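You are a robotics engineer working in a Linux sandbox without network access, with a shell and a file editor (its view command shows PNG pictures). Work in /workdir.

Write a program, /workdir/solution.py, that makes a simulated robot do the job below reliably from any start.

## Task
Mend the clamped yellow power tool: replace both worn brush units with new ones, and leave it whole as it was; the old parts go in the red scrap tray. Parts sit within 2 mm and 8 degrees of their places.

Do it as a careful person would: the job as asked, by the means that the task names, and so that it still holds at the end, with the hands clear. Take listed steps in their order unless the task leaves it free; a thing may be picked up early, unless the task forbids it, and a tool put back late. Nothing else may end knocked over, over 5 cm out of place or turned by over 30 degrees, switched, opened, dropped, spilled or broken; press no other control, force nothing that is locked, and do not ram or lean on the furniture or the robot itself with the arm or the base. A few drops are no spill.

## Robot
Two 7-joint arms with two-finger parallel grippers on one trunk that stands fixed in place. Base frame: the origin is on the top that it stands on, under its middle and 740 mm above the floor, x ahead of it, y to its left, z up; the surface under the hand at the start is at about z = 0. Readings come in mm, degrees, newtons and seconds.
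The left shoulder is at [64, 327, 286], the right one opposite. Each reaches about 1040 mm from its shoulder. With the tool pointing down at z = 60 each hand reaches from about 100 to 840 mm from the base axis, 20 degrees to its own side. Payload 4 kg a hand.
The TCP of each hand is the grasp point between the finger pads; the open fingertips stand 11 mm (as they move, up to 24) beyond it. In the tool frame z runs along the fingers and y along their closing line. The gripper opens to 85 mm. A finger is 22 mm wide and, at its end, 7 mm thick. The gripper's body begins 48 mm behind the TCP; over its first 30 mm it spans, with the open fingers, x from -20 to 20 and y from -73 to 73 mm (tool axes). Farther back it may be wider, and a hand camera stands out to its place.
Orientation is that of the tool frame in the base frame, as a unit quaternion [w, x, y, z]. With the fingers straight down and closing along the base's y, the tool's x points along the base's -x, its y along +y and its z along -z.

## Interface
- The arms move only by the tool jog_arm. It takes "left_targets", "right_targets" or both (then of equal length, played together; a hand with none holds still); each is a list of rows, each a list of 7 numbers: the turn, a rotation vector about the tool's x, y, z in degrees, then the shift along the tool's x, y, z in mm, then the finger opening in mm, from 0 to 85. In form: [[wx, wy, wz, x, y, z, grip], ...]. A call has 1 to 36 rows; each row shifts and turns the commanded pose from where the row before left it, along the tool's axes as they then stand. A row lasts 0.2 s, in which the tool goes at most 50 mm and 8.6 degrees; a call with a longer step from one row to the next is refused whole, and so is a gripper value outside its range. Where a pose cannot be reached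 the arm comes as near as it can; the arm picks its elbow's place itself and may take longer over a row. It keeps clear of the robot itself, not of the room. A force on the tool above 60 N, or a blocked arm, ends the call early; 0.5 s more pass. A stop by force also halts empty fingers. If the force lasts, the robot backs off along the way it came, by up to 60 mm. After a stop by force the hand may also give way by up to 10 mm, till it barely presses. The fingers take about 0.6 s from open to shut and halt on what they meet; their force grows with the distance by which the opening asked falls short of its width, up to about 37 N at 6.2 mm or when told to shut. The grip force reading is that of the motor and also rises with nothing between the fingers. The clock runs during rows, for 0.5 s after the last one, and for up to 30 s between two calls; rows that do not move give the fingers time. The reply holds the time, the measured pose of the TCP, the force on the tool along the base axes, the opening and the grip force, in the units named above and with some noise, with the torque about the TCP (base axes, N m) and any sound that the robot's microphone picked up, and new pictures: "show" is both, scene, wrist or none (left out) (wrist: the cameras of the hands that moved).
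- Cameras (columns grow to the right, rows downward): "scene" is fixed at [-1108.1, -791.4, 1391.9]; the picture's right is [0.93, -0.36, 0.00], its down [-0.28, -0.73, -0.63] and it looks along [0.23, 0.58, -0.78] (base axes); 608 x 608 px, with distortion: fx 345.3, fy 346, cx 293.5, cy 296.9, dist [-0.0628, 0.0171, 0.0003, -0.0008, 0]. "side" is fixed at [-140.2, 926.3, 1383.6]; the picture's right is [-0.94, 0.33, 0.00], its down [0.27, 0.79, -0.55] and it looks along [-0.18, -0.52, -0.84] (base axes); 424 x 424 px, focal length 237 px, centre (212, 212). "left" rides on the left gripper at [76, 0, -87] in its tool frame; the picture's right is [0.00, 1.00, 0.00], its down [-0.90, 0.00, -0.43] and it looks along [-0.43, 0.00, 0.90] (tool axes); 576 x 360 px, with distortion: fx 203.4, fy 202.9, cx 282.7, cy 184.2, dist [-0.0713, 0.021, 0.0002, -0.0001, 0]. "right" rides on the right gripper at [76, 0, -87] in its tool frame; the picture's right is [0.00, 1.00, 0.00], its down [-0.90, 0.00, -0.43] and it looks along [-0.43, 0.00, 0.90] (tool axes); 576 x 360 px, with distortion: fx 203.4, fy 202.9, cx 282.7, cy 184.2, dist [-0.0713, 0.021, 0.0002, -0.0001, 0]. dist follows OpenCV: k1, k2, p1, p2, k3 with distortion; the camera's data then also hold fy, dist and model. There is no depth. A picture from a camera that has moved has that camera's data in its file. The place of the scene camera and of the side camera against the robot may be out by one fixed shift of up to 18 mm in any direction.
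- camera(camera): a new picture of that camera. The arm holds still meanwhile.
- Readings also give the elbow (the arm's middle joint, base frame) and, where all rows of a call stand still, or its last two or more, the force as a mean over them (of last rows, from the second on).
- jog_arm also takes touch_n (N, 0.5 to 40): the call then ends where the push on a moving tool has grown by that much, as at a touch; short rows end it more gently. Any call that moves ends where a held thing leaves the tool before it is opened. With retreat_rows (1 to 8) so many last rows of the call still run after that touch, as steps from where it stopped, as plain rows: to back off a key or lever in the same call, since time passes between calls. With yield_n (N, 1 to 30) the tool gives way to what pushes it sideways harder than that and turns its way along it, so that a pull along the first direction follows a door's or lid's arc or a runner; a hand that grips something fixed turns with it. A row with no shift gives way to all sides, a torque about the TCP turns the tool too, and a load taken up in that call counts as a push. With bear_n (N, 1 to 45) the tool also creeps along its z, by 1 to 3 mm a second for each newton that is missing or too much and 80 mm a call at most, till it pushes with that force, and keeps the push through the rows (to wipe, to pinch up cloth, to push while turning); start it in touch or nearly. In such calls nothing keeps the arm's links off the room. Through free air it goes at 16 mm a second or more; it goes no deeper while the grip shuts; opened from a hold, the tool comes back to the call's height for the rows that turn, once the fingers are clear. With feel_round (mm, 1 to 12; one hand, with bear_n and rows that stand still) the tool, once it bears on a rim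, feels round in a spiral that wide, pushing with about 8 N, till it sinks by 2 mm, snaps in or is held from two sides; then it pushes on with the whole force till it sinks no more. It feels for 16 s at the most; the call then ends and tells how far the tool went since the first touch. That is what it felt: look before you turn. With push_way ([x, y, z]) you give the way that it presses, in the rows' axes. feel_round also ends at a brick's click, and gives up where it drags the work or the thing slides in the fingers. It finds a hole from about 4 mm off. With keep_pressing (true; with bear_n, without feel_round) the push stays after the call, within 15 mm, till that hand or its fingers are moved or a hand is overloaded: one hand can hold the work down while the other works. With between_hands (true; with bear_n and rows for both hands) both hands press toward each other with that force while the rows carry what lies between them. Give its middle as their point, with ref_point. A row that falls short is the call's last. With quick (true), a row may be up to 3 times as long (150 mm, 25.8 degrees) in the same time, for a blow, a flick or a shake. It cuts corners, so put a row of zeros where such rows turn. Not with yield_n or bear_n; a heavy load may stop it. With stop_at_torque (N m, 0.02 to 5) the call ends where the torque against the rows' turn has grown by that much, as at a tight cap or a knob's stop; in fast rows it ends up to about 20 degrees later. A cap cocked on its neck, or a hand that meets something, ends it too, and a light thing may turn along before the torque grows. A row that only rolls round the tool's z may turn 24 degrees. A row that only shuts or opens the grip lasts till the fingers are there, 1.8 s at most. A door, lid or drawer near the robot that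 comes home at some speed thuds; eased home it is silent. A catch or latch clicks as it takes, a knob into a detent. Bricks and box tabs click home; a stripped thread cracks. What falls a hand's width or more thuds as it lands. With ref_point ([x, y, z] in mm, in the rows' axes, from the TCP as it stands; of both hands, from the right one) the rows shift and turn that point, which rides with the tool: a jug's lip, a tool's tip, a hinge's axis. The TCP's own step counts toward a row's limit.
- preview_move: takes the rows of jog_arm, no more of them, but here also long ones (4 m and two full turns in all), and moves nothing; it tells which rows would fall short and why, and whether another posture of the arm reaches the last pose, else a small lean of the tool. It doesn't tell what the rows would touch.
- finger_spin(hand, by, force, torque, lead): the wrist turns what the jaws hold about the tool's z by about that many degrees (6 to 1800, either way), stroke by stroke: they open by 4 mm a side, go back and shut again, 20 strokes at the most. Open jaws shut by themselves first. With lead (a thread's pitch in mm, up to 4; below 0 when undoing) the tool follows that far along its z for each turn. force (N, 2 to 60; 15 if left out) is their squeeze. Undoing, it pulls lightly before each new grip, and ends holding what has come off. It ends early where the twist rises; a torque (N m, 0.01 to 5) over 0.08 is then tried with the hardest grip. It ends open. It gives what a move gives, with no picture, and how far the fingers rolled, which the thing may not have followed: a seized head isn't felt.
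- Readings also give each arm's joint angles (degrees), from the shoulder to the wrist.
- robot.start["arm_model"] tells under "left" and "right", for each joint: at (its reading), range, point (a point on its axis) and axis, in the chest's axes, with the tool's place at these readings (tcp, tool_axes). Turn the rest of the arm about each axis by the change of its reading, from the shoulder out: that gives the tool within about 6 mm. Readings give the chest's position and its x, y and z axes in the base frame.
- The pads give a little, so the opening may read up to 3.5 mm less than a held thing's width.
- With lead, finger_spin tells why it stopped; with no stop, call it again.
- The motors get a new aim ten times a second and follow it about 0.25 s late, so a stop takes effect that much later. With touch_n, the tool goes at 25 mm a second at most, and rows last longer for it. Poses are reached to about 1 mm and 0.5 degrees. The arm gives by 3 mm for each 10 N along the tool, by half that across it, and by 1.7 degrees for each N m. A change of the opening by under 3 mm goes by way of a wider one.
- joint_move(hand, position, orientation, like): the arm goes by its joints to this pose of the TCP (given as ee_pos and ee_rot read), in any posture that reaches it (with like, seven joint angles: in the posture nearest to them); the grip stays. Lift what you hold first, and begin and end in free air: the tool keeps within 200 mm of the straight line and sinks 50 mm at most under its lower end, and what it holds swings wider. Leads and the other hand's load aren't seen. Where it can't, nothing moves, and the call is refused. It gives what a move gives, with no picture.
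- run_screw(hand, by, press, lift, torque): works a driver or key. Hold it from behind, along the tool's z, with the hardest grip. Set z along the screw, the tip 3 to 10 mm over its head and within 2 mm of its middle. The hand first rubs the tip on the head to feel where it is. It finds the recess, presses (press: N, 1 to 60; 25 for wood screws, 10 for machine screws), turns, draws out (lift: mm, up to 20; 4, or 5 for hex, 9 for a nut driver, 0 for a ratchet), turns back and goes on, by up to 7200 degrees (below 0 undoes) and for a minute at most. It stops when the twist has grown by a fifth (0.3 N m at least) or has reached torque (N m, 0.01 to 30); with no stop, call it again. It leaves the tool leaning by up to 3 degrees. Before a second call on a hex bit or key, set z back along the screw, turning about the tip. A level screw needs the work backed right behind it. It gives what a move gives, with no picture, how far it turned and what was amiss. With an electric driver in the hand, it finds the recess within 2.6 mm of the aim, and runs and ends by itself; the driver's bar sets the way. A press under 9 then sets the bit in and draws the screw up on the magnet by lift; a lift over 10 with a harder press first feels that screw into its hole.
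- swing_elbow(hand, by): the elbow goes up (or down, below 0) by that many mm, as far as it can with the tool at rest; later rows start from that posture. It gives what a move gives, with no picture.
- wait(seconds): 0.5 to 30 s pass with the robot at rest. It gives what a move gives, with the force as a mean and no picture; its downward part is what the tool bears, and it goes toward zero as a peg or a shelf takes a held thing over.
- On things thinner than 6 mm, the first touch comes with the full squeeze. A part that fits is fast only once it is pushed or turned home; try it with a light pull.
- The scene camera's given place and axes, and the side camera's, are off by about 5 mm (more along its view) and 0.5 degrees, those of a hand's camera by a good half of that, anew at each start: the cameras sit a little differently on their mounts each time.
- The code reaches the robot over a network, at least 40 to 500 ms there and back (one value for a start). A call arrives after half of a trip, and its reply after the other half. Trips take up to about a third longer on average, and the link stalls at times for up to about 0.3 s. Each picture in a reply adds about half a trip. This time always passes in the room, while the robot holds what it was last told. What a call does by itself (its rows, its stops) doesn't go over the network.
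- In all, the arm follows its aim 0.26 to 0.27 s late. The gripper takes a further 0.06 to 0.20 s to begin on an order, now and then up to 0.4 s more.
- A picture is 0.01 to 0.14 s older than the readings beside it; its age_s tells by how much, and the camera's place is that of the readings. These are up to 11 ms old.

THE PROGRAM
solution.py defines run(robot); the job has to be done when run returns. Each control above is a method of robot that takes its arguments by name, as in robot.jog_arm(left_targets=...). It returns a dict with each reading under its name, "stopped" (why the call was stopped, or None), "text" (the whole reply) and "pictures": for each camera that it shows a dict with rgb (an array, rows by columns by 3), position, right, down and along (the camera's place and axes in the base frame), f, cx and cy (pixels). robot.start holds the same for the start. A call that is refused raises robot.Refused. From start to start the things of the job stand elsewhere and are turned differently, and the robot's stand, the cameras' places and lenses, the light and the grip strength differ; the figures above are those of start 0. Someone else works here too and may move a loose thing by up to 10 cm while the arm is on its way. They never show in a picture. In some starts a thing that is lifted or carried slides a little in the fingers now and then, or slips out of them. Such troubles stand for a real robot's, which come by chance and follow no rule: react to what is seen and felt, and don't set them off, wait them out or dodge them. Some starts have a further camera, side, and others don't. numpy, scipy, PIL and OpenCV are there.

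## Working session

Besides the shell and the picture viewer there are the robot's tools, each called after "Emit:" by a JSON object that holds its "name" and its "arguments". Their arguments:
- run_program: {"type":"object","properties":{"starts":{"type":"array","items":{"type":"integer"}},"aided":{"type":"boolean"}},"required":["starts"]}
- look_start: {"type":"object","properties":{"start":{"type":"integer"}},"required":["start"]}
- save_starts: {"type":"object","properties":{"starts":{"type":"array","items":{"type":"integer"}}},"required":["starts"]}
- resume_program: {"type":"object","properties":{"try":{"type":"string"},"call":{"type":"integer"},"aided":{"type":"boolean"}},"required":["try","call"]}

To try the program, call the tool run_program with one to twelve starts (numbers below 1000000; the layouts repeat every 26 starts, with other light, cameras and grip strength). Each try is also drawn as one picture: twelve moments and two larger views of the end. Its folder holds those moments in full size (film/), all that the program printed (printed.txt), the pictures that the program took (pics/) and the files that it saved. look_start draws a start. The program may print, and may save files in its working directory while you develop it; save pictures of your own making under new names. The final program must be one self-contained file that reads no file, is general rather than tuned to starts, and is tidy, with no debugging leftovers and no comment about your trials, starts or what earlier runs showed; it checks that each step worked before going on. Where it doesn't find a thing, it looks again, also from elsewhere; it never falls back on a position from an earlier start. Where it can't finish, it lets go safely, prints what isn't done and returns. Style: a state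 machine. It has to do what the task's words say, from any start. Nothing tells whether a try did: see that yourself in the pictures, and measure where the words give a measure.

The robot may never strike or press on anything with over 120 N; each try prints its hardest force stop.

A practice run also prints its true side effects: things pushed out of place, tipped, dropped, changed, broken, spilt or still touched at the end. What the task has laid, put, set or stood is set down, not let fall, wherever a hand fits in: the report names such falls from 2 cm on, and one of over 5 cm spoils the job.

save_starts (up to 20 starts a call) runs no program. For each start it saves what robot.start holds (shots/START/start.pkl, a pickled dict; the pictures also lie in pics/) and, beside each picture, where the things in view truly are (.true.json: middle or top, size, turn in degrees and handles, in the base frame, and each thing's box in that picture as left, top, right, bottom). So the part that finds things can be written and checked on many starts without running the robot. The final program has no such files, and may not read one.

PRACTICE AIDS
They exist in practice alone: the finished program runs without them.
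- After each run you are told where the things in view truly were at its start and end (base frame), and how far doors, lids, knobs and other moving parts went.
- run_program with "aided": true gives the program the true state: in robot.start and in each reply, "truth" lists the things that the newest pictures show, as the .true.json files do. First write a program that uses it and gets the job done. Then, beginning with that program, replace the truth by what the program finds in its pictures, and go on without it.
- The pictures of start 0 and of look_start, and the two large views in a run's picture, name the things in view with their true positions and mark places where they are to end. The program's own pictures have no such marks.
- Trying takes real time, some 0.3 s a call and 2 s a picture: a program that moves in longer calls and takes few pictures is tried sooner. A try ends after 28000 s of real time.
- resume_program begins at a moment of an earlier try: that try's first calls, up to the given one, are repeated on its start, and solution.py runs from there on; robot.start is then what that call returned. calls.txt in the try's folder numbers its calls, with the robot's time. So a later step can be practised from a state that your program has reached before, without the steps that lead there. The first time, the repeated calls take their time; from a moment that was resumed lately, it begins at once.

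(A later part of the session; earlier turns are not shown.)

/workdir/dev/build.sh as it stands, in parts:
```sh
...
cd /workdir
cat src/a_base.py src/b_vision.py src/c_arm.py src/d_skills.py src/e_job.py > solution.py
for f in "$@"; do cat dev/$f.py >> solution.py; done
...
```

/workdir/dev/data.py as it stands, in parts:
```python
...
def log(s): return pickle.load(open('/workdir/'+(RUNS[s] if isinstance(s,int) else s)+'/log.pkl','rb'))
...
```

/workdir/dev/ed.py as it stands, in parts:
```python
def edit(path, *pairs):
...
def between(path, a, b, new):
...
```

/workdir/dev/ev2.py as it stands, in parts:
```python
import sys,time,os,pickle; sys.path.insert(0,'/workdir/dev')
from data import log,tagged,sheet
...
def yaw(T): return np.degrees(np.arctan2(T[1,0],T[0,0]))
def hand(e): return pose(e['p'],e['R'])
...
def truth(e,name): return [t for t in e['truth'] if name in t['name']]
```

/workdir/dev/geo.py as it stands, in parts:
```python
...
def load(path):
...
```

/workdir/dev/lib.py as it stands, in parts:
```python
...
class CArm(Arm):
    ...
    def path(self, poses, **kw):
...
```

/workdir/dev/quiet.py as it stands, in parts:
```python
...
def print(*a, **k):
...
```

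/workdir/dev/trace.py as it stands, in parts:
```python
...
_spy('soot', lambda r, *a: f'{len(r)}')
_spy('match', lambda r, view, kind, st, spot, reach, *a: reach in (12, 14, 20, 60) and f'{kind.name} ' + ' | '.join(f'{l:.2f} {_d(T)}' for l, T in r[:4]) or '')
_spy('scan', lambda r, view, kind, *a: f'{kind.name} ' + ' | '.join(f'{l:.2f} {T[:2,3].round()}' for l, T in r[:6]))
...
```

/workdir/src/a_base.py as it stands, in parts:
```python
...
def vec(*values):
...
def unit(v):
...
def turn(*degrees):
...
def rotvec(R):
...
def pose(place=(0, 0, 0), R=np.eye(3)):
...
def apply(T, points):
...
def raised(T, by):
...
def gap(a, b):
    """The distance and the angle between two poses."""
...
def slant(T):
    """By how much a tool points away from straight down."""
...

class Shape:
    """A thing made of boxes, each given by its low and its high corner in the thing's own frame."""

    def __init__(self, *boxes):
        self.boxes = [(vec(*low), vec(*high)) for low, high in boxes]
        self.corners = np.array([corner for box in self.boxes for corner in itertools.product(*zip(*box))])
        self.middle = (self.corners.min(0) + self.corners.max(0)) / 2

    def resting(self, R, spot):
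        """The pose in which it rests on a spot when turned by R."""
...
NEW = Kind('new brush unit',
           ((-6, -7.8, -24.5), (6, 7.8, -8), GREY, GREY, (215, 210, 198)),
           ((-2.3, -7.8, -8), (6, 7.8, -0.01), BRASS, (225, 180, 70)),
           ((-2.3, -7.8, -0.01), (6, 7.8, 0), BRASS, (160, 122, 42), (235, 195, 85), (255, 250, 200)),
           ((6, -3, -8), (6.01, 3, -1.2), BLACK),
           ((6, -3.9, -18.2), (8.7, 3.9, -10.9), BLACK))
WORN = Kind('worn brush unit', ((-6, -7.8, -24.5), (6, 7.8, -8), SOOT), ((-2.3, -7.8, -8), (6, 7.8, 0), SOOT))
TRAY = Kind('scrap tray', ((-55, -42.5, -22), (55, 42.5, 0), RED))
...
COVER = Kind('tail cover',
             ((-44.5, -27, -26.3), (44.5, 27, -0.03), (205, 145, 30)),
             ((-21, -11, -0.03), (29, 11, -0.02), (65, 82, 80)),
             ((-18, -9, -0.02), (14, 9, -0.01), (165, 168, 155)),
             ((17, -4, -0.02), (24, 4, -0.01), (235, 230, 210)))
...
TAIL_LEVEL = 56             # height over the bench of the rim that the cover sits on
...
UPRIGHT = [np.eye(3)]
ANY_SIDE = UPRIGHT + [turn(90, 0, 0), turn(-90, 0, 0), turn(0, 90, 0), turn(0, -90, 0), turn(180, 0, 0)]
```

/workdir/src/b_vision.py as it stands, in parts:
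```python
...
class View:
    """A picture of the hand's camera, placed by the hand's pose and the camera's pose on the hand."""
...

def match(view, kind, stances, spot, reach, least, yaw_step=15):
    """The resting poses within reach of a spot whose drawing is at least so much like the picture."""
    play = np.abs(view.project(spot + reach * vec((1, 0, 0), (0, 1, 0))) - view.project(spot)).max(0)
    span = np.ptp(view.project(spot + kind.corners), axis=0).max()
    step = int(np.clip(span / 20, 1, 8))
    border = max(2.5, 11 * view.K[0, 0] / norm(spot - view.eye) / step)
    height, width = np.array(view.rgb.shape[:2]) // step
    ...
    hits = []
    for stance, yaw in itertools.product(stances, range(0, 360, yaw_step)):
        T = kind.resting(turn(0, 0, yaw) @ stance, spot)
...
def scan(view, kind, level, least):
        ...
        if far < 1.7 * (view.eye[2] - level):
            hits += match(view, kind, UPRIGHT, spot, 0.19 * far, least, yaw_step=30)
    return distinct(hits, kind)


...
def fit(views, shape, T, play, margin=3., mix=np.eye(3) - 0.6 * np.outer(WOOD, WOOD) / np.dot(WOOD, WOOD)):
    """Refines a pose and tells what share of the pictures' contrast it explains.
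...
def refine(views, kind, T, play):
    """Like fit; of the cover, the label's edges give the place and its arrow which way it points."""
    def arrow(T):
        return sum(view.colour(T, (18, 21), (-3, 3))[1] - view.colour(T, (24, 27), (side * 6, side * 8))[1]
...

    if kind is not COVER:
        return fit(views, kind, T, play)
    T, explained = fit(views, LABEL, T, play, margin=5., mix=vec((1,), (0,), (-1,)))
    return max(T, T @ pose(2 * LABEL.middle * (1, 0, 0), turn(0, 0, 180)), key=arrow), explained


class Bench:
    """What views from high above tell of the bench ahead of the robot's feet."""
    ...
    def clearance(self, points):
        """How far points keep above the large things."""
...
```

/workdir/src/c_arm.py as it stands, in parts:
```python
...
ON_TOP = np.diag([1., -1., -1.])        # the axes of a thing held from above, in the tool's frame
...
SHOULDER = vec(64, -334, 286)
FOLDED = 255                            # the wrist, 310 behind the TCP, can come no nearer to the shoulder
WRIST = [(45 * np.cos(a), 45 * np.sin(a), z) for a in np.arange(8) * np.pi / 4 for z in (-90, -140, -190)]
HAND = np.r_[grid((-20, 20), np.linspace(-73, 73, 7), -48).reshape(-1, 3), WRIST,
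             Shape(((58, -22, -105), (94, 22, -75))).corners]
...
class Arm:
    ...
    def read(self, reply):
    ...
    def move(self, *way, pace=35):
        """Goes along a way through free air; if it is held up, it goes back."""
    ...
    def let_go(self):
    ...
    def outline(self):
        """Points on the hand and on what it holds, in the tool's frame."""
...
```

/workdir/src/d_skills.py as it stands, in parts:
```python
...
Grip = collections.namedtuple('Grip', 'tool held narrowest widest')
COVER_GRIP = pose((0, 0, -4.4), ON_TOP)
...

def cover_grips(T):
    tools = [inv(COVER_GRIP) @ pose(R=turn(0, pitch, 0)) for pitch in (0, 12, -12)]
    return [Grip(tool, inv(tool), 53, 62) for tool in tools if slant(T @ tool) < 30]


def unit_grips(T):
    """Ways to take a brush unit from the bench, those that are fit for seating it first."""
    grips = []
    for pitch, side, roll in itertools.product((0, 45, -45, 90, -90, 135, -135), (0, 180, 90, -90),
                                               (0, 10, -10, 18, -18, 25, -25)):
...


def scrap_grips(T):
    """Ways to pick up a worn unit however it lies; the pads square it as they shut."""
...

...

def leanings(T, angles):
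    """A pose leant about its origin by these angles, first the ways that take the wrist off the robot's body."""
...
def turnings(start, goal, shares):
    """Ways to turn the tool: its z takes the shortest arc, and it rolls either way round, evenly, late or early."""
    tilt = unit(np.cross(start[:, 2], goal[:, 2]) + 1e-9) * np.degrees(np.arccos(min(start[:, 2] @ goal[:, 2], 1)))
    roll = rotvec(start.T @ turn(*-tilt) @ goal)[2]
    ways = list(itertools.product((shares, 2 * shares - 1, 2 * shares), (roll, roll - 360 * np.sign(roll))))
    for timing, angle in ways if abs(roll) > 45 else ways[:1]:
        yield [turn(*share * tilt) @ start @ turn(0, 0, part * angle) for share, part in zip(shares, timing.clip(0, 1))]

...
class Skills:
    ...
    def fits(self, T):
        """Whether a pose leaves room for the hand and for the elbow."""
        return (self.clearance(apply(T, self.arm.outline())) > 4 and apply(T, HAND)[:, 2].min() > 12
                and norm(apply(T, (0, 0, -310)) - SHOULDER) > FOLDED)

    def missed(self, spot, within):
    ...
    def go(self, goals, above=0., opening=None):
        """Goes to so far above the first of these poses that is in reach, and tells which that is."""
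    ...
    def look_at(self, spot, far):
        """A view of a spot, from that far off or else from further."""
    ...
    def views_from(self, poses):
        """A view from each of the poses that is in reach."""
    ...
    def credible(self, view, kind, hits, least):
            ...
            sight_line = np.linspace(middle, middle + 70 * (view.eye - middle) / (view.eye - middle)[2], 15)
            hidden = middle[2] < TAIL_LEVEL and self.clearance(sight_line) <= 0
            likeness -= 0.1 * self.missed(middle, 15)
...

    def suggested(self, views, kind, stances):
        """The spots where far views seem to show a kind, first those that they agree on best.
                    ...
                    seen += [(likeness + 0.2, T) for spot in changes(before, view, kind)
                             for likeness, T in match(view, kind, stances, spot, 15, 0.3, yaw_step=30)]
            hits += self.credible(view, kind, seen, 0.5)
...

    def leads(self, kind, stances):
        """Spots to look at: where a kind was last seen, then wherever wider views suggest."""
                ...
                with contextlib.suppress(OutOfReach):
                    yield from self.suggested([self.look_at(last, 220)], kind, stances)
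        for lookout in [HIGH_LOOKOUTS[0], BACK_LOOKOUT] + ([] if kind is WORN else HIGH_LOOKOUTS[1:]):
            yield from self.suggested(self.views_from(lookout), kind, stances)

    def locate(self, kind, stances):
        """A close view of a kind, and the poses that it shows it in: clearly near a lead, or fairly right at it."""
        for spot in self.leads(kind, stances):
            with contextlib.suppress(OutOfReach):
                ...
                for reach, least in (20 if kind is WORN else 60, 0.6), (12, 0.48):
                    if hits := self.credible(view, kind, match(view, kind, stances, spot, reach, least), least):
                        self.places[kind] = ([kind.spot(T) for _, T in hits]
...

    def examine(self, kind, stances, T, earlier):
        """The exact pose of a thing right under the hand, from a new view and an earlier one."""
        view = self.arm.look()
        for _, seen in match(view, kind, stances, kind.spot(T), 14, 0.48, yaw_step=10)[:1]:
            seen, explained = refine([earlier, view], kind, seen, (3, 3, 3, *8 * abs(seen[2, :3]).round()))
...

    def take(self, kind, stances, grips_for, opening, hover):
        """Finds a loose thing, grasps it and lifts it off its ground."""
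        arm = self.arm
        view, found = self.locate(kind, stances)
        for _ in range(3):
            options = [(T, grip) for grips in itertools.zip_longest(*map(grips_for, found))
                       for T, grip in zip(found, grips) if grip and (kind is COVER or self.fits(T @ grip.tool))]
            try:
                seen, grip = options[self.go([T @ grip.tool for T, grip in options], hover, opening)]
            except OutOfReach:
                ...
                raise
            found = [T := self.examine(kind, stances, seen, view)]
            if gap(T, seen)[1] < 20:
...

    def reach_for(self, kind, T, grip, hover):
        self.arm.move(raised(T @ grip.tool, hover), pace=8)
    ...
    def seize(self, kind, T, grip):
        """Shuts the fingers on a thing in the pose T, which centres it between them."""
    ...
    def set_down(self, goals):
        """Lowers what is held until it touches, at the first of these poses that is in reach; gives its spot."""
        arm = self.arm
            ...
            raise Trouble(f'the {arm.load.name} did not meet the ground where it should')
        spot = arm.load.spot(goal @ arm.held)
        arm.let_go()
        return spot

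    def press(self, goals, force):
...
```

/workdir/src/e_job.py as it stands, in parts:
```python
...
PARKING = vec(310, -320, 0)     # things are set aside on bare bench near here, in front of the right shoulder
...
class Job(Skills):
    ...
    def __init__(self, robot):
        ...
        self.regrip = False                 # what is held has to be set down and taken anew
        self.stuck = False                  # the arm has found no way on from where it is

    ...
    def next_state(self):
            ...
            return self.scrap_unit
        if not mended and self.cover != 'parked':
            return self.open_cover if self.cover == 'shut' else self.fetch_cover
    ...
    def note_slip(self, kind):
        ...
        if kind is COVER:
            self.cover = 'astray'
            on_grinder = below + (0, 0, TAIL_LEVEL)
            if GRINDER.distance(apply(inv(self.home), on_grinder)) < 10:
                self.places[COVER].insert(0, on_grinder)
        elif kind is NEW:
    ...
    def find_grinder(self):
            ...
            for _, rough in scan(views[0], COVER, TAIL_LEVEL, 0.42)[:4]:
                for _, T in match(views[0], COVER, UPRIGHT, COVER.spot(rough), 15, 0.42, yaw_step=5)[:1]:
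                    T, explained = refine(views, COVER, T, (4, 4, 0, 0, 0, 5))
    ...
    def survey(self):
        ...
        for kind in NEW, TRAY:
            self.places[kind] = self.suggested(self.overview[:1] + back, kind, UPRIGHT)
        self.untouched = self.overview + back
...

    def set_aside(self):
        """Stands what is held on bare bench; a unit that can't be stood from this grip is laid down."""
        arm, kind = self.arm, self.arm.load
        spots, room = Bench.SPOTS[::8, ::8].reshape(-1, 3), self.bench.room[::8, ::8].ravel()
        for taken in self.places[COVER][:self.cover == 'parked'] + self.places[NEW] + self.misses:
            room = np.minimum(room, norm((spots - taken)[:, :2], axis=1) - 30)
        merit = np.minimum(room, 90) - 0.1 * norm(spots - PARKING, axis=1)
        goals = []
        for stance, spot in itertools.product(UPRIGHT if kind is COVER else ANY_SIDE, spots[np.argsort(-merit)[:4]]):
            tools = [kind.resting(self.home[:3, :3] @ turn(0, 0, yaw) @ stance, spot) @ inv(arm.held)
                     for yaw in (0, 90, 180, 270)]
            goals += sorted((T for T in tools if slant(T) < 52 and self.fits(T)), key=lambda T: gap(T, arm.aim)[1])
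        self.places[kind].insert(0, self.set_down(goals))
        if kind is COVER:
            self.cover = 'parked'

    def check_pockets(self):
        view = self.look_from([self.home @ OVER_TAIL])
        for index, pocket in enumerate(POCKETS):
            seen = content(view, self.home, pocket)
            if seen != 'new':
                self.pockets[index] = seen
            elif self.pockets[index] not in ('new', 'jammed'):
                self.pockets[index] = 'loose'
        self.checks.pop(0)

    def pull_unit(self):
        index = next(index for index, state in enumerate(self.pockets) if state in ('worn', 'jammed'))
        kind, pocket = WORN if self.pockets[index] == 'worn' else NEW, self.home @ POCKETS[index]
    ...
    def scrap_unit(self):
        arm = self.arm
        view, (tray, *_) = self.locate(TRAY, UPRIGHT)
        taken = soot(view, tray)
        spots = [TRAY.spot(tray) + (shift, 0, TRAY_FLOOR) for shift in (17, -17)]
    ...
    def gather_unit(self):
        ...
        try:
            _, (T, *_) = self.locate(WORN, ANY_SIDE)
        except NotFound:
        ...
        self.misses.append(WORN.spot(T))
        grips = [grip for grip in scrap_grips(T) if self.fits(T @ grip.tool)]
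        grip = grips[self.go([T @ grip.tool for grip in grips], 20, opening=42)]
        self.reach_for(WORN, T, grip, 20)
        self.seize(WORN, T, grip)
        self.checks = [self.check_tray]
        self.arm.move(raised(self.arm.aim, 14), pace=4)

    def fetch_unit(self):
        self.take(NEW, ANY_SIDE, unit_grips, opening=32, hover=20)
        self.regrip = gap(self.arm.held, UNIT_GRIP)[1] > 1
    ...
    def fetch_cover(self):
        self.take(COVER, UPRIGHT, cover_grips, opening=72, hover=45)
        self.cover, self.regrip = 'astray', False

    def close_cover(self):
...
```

View /workdir/tmp/t8.png

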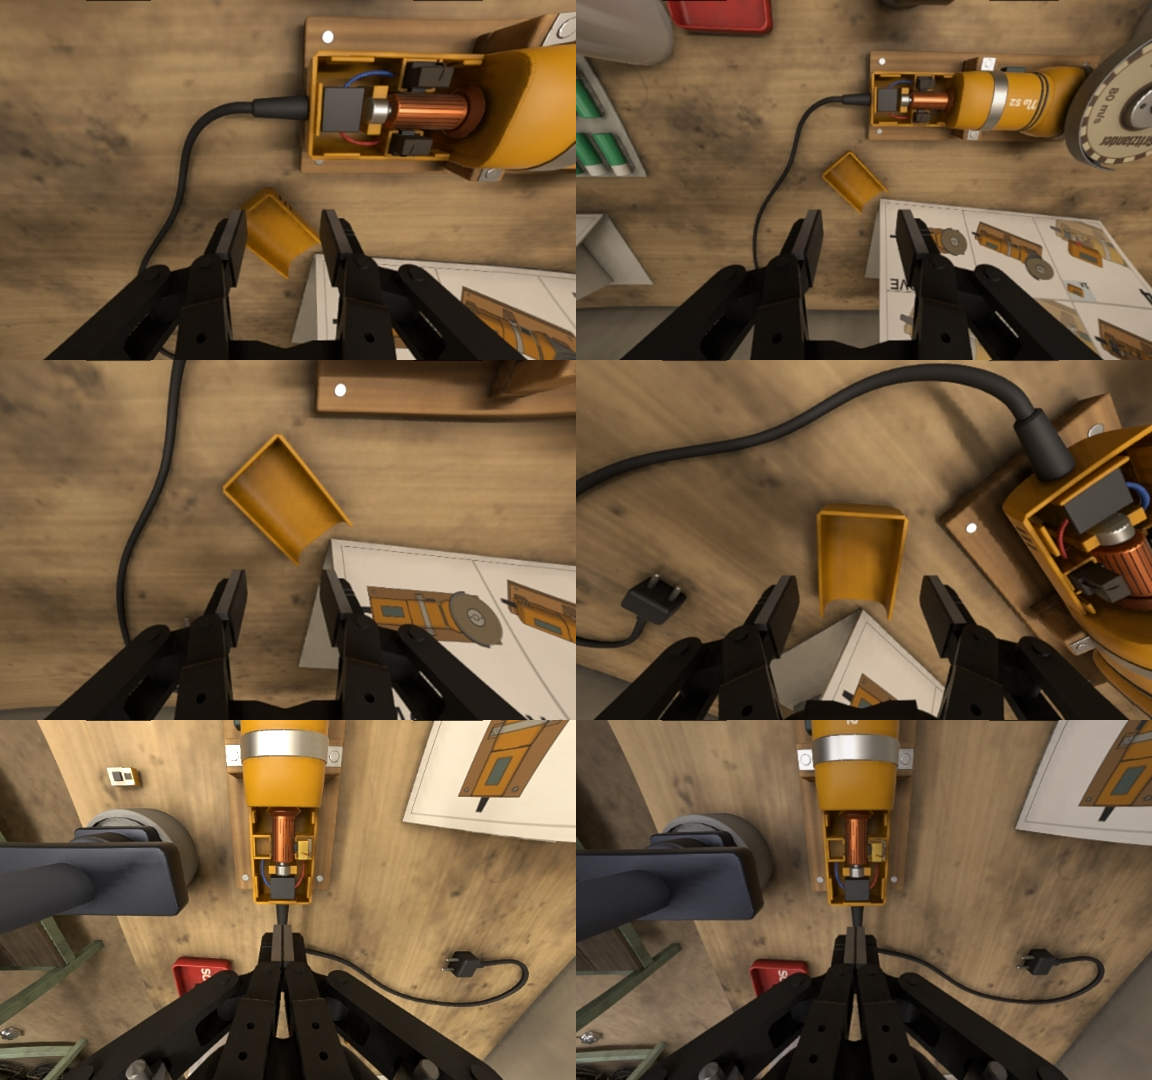

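```bash
cd /workdir; cp -r src tmp/src_v027; cat > /tmp/e33.py <<'E'
import sys; sys.path.insert(0,'/workdir/dev')
from ed import *
edit('src/a_base.py',
'''ANY_SIDE = UPRIGHT + [turn(90, 0, 0), turn(-90, 0, 0), turn(0, 90, 0), turn(0, -90, 0), turn(180, 0, 0)]
''','''UPSIDE_DOWN = [turn(180, 0, 0)]
ANY_SIDE = UPRIGHT + [turn(90, 0, 0), turn(-90, 0, 0), turn(0, 90, 0), turn(0, -90, 0)] + UPSIDE_DOWN
''',
'''class Shape:''','''def tilt(T):
    """By how much a thing is off upright."""
    return 180 - slant(T)


class Shape:''')
edit('src/b_vision.py',
'''    """Like fit; of the cover, the label's edges give the place and its arrow which way it points."""
''','''    """Like fit. The cover's label gives its place and which way it points; upside down its ends look alike."""
''',
'''        return fit(views, kind, T, play)
''','''        return fit(views, kind, T, play)
    if tilt(T) > 90:
        T, explained = fit(views, COVER, T, play)
        return max(T, T @ pose(R=turn(0, 0, 180)), key=lambda T: T[0, 0]), explained
''')
edit('src/c_arm.py',
'''WRIST = [''','''AHEAD = 520                             # the hand keeps within this x, clear of the wall behind the bench
WRIST = [''')
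between('src/d_skills.py','def cover_grips(T)','def unit_grips','''def cover_grips(T):
    """Ways to take the cover by its sides, those that are fit for closing it first."""
    tools = [inv(COVER_GRIP) @ pose(R=turn(0, pitch, 0)) for pitch in (0, 12, -12)]
    tools += [pose(COVER.middle, turn(0, 0, side) @ turn(0, pitch, 0) @ ON_TOP) @ pose((0, 0, -14))
              for pitch, side in itertools.product((-45, 180, 135), (0, 180))]
    return [Grip(tool, inv(tool), 50, 62) for tool in tools if slant(T @ tool) < 50]


''')
edit('src/d_skills.py',
'''def leanings(T''','''GRIPS = {COVER: cover_grips, NEW: unit_grips, WORN: scrap_grips}
OPENING = {COVER: 72, NEW: 32, WORN: 42}        # how wide the fingers are as they come down round a loose thing
STANCES = {COVER: UPRIGHT + UPSIDE_DOWN, NEW: ANY_SIDE, WORN: ANY_SIDE, TRAY: UPRIGHT}


def leanings(T''',
'''    tilt = unit(np.cross(start[:, 2], goal[:, 2]) + 1e-9) * np.degrees(np.arccos(min(start[:, 2] @ goal[:, 2], 1)))
    roll = rotvec(start.T @ turn(*-tilt) @ goal)[2]''','''    arc = unit(np.cross(start[:, 2], goal[:, 2]) + 1e-9) * np.degrees(np.arccos(min(start[:, 2] @ goal[:, 2], 1)))
    roll = rotvec(start.T @ turn(*-arc) @ goal)[2]''',
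"turn(*share * tilt)","turn(*share * arc)",
'''        return (self.clearance(apply(T, self.arm.outline())) > 4 and apply(T, HAND)[:, 2].min() > 12
                and norm(apply(T, (0, 0, -310)) - SHOULDER) > FOLDED)
''','''        outline, wrist = apply(T, self.arm.outline()), apply(T, (0, 0, -310))
        return (self.clearance(np.vstack([outline, wrist - (0, 0, 60)])) > 4 and apply(T, HAND)[:, 2].min() > 12
                and max(*outline[:, 0], wrist[0] + 50) < AHEAD and norm(wrist - SHOULDER) > FOLDED)
''',
"hidden = middle[2] < TAIL_LEVEL and self.clearance(sight_line) <= 0",
"hidden = (middle[2] < TAIL_LEVEL or tilt(T) > 45) and self.clearance(sight_line) <= 0",
"def suggested(self, views, kind, stances):","def suggested(self, views, kind):",
"match(view, kind, stances, spot, 15, 0.3, yaw_step=30)","match(view, kind, spot, 15, 0.3, yaw_step=30)",
"def leads(self, kind, stances):","def leads(self, kind):",
"self.suggested([self.look_at(last, 220)], kind, stances)","self.suggested([self.look_at(last, 220)], kind)",
"self.suggested(self.views_from(lookout), kind, stances)","self.suggested(self.views_from(lookout), kind)",
"def locate(self, kind, stances):","def locate(self, kind):",
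"self.leads(kind, stances)","self.leads(kind)",
"match(view, kind, stances, spot, reach, least)","match(view, kind, spot, reach, least)",
"def examine(self, kind, stances, T, earlier):","def examine(self, kind, T, earlier):",
"match(view, kind, stances, kind.spot(T), 14,","match(view, kind, kind.spot(T), 14,",
"def take(self, kind, stances, grips_for, opening, hover):","def take(self, kind, hover):",
"self.locate(kind, stances)","self.locate(kind)",
"map(grips_for, found)","map(GRIPS[kind], found)",
"hover, opening)]","hover, OPENING[kind])]",
"self.examine(kind, stances, seen, view)","self.examine(kind, seen, view)",
'''    def reach_for(''','''    def pick_up(self, kind, T, grips):
        """Takes a thing whose pose is known with the first of these grips that there is room for."""
        grips = [grip for grip in grips if self.fits(T @ grip.tool)]
        grip = grips[self.go([T @ grip.tool for grip in grips], 20, OPENING[kind])]
        self.reach_for(kind, T, grip, 20)
        self.seize(kind, T, grip)
        self.arm.move(raised(self.arm.aim, 14), pace=4)

    def reach_for(''',
"is in reach; gives its spot.","is in reach; gives its pose.",
'''        spot = arm.load.spot(goal @ arm.held)
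        arm.let_go()
        return spot
''','''        arm.let_go()
        return goal @ arm.held
''',
'''def scrap_grips(T):''','''def righting_grips(kind, T):
    """Ways to take a thing that lies over, from which it can be set down a quarter turn nearer to upright."""
    return [grip for grip in GRIPS[kind](T) if slant(grip.tool) < tilt(T) - 30]


def scrap_grips(T):''',
'''STANCES = {COVER: UPRIGHT + UPSIDE_DOWN, NEW: ANY_SIDE, WORN: ANY_SIDE, TRAY: UPRIGHT}
''','')
s=open('/workdir/src/d_skills.py').read()
i=s.index('def righting_grips'); j=s.index('def scrap_grips'); blk=s[i:j]; s=s[:i]+s[j:]
s=s.replace('def leanings(T',blk+'def leanings(T'); open('/workdir/src/d_skills.py','w').write(s)
edit('src/a_base.py','''ANY_SIDE = UPRIGHT + [turn(90, 0, 0), turn(-90, 0, 0), turn(0, 90, 0), turn(0, -90, 0)] + UPSIDE_DOWN
''','''ANY_SIDE = UPRIGHT + [turn(90, 0, 0), turn(-90, 0, 0), turn(0, 90, 0), turn(0, -90, 0)] + UPSIDE_DOWN
STANCES = {COVER: UPRIGHT + UPSIDE_DOWN, NEW: ANY_SIDE, WORN: ANY_SIDE, TRAY: UPRIGHT}
''')
edit('src/b_vision.py',
"def match(view, kind, stances, spot, reach, least, yaw_step=15):","def match(view, kind, spot, reach, least, yaw_step=15, stances=None):",
"itertools.product(stances, range(0, 360, yaw_step))","itertools.product(stances or STANCES[kind], range(0, 360, yaw_step))",
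"match(view, kind, UPRIGHT, spot, 0.19 * far, least, yaw_step=30)","match(view, kind, spot, 0.19 * far, least, yaw_step=30, stances=UPRIGHT)")
edit('src/e_job.py',
"match(views[0], COVER, UPRIGHT, COVER.spot(rough), 15, 0.42, yaw_step=5)","match(views[0], COVER, COVER.spot(rough), 15, 0.42, yaw_step=5, stances=UPRIGHT)",
"self.overview[:1] + back, kind, UPRIGHT)","self.overview[:1] + back, kind)",
'''        self.stuck = False                  # the arm''','''        self.laid = None                    # the kind and the pose of a thing laid down on its way to upright
        self.stuck = False                  # the arm''',
'''        if not mended and self.cover != 'parked':''','''        if self.laid:
            return self.take_again
        if not mended and self.cover != 'parked':''',
'''        view, (tray, *_) = self.locate(TRAY, UPRIGHT)
        taken''','''        view, (tray, *_) = self.locate(TRAY)
        taken''',
"self.locate(TRAY, UPRIGHT)","self.locate(TRAY)",
"self.locate(WORN, ANY_SIDE)","self.locate(WORN)",
'''        grips = [grip for grip in scrap_grips(T) if self.fits(T @ grip.tool)]
        grip = grips[self.go([T @ grip.tool for grip in grips], 20, opening=42)]
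        self.reach_for(WORN, T, grip, 20)
        self.seize(WORN, T, grip)
        self.checks = [self.check_tray]
        self.arm.move(raised(self.arm.aim, 14), pace=4)
''','''        self.pick_up(WORN, T, scrap_grips(T))
        self.checks = [self.check_tray]
''',
"self.take(NEW, ANY_SIDE, unit_grips, opening=32, hover=20)","self.take(NEW, hover=20)",
'''        self.take(COVER, UPRIGHT, cover_grips, opening=72, hover=45)
        self.cover, self.regrip = 'astray', False
''','''        self.cover = 'astray'
        self.take(COVER, hover=45)
        self.regrip = gap(self.arm.held, COVER_GRIP)[1] > 20
''')
between('src/e_job.py','    def set_aside(self):','    def check_pockets','''    def set_aside(self):
        """Stands what is held on bare bench; if this grip doesn't allow that, it is laid ready for another."""
        def handy(T):
            return tilt(T) < 1 or any(self.fits(T @ grip.tool) for grip in righting_grips(kind, T))

        arm, kind = self.arm, self.arm.load
        spots = Bench.SPOTS[::8, ::8].reshape(-1, 3)
        room = np.minimum(self.bench.room[::8, ::8].ravel(), AHEAD - spots[:, 0])
        for taken in self.places[COVER][:self.cover == 'parked'] + self.places[NEW] + self.misses:
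            room = np.minimum(room, norm((spots - taken)[:, :2], axis=1) - 30)
        merit = np.minimum(room, 90) - 0.1 * norm(spots - PARKING, axis=1)
        goals = []
        for stance, spot in itertools.product(ANY_SIDE, spots[np.argsort(-merit)[:4]]):
            places = [kind.resting(self.home[:3, :3] @ turn(0, 0, yaw) @ stance, spot) for yaw in (0, 90, 180, 270)]
            tools = [tool for T in places if slant(tool := T @ inv(arm.held)) < 52 and self.fits(tool) and handy(T)]
            goals += sorted(tools, key=lambda tool: gap(tool, arm.aim)[1])
        T = self.set_down(goals)
        self.places[kind].insert(0, kind.spot(T))
        if tilt(T) > 45:
            self.laid = kind, T
        elif kind is COVER:
            self.cover = 'parked'

    def take_again(self):
        (kind, T), self.laid = self.laid, None
        self.pick_up(kind, T, righting_grips(kind, T))

''')
edit('dev/trace.py',"lambda r, view, kind, st, spot, reach, *a","lambda r, view, kind, spot, reach, *a")
E
python3 /tmp/e33.py; dev/build.sh; cat > /tmp/t11.py <<'E'
exec(open('/workdir/dev/ev2.py').read())
import glob
for d in ['runs/027_start22','runs/024_start25','runs/024_start22','runs/024_start23','runs/023_start5','runs/023_start0','runs/023_start7','runs/023_start9']:
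    L=log(d); prev=None; n=0
    for i,e in enumerate(L):
        t=truth(e,'tail cover')
        if e['tag']!='fetch_cover' or not t or e['p'][2]>130: continue
        t=t[0]; v=View(e['pic'],hand(e),e['mount']); sp=vec(*t['centre'][:2],0)
        if norm(sp[:2]-e['p'][:2])>80: continue
        a=match(v,COVER,sp,14,0.2,stances=UPRIGHT); b=match(v,COVER,sp,14,0.2,stances=UPSIDE_DOWN)
        s=f"{d[5:]} {i} z{e['p'][2]:.0f} true {t['centre']} y{t['yaw']} t{t['tilt']} up {a[0][0] if a else 0:.2f} down {b[0][0] if b else 0:.2f}"
        if t['tilt']>90 and b:
            T,q=refine([v]+([prev] if prev else []),COVER,b[0][1],(3,3,3,0,0,8)); s+=f' fit {apply(T,COVER.middle).round(1)} {yaw(T):.0f} q{q:.2f}'
        print(s); prev=v; n+=1
        if n>3: break
E
python3 /tmp/t11.py
```

```text
1208 solution.py
027_start22 10 z95 true [272.0, -58.0, 12.0] y-139.0 t180 up 0.48 down 0.70 fit [280.2 -56.6 -11.9] 40 q0.41
027_start22 12 z96 true [272.0, -58.0, 12.0] y-139.0 t180 up 0.63 down 0.77 fit [287.  -55.6 -11.9] 43 q0.24
027_start22 13 z67 true [272.0, -58.0, 12.0] y-139.0 t180 up 0.50 down 0.74 fit [275.3 -64.   -4.7] 42 q0.28
027_start22 14 z95 true [272.0, -58.0, 12.0] y-139.0 t180 up 0.63 down 0.78 fit [276.4 -64.7  -4.8] 42 q0.26
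024_start25 27 z95 true [317.0, -325.0, 12.0] y-179.0 t0 up 0.94 down 0.58
024_start25 28 z68 true [317.0, -325.0, 12.0] y-179.0 t0 up 0.85 down 0.52
024_start25 29 z20 true [317.0, -325.0, 12.0] y-179.0 t0 up 0.76 down 0.47
024_start25 32 z75 true [252.0, -55.0, 12.0] y-108.0 t180 up 0.54 down 0.56 fit [253.3 -58.5   6.8] 71 q-0.20
024_start22 12 z79 true [303.0, -61.0, 12.0] y-15.0 t0 up 0.86 down 0.55
024_start22 13 z67 true [303.0, -61.0, 12.0] y-15.0 t0 up 0.89 down 0.57
024_start22 14 z78 true [303.0, -61.0, 12.0] y-15.0 t0 up 0.86 down 0.56
024_start22 15 z66 true [303.0, -61.0, 12.0] y-15.0 t0 up 0.90 down 0.58
024_start23 10 z95 true [232.0, -170.0, 18.0] y-144.0 t7 up 0.82 down 0.51
024_start23 11 z67 true [232.0, -170.0, 18.0] y-144.0 t7 up 0.80 down 0.50
024_start23 12 z27 true [232.0, -170.0, 18.0] y-144.0 t7 up 0.75 down 0.49
024_start23 30 z95 true [320.0, -323.0, 12.0] y179.0 t0 up 0.95 down 0.57
023_start5 27 z95 true [316.0, -324.0, 12.0] y-180.0 t0 up 0.95 down 0.57
023_start5 36 z75 true [231.0, -340.0, 12.0] y179.0 t0 up 0.92 down 0.49
023_start5 37 z76 true [231.0, -340.0, 12.0] y179.0 t0 up 0.92 down 0.49
023_start5 38 z76 true [231.0, -340.0, 12.0] y179.0 t0 up 0.91 down 0.49
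023_start0 27 z96 true [316.0, -325.0, 12.0] y-180.0 t0 up 0.94 down 0.57
023_start0 28 z67 true [316.0, -325.0, 12.0] y-180.0 t0 up 0.86 down 0.51
023_start0 29 z21 true [316.0, -325.0, 12.0] y-180.0 t0 up 0.75 down 0.46
023_start7 27 z96 true [316.0, -324.0, 12.0] y-179.0 t0 up 0.93 down 0.55
023_start7 28 z67 true [316.0, -324.0, 12.0] y-179.0 t0 up 0.86 down 0.49
023_start7 29 z23 true [316.0, -324.0, 12.0] y-179.0 t0 up 0.79 down 0.47
023_start9 27 z94 true [316.0, -324.0, 12.0] y-180.0 t0 up 0.95 down 0.57
023_start9 28 z66 true [316.0, -324.0, 12.0] y-180.0 t0 up 0.87 down 0.51
023_start9 29 z22 true [316.0, -324.0, 12.0] y-180.0 t0 up 0.79 down 0.46
```

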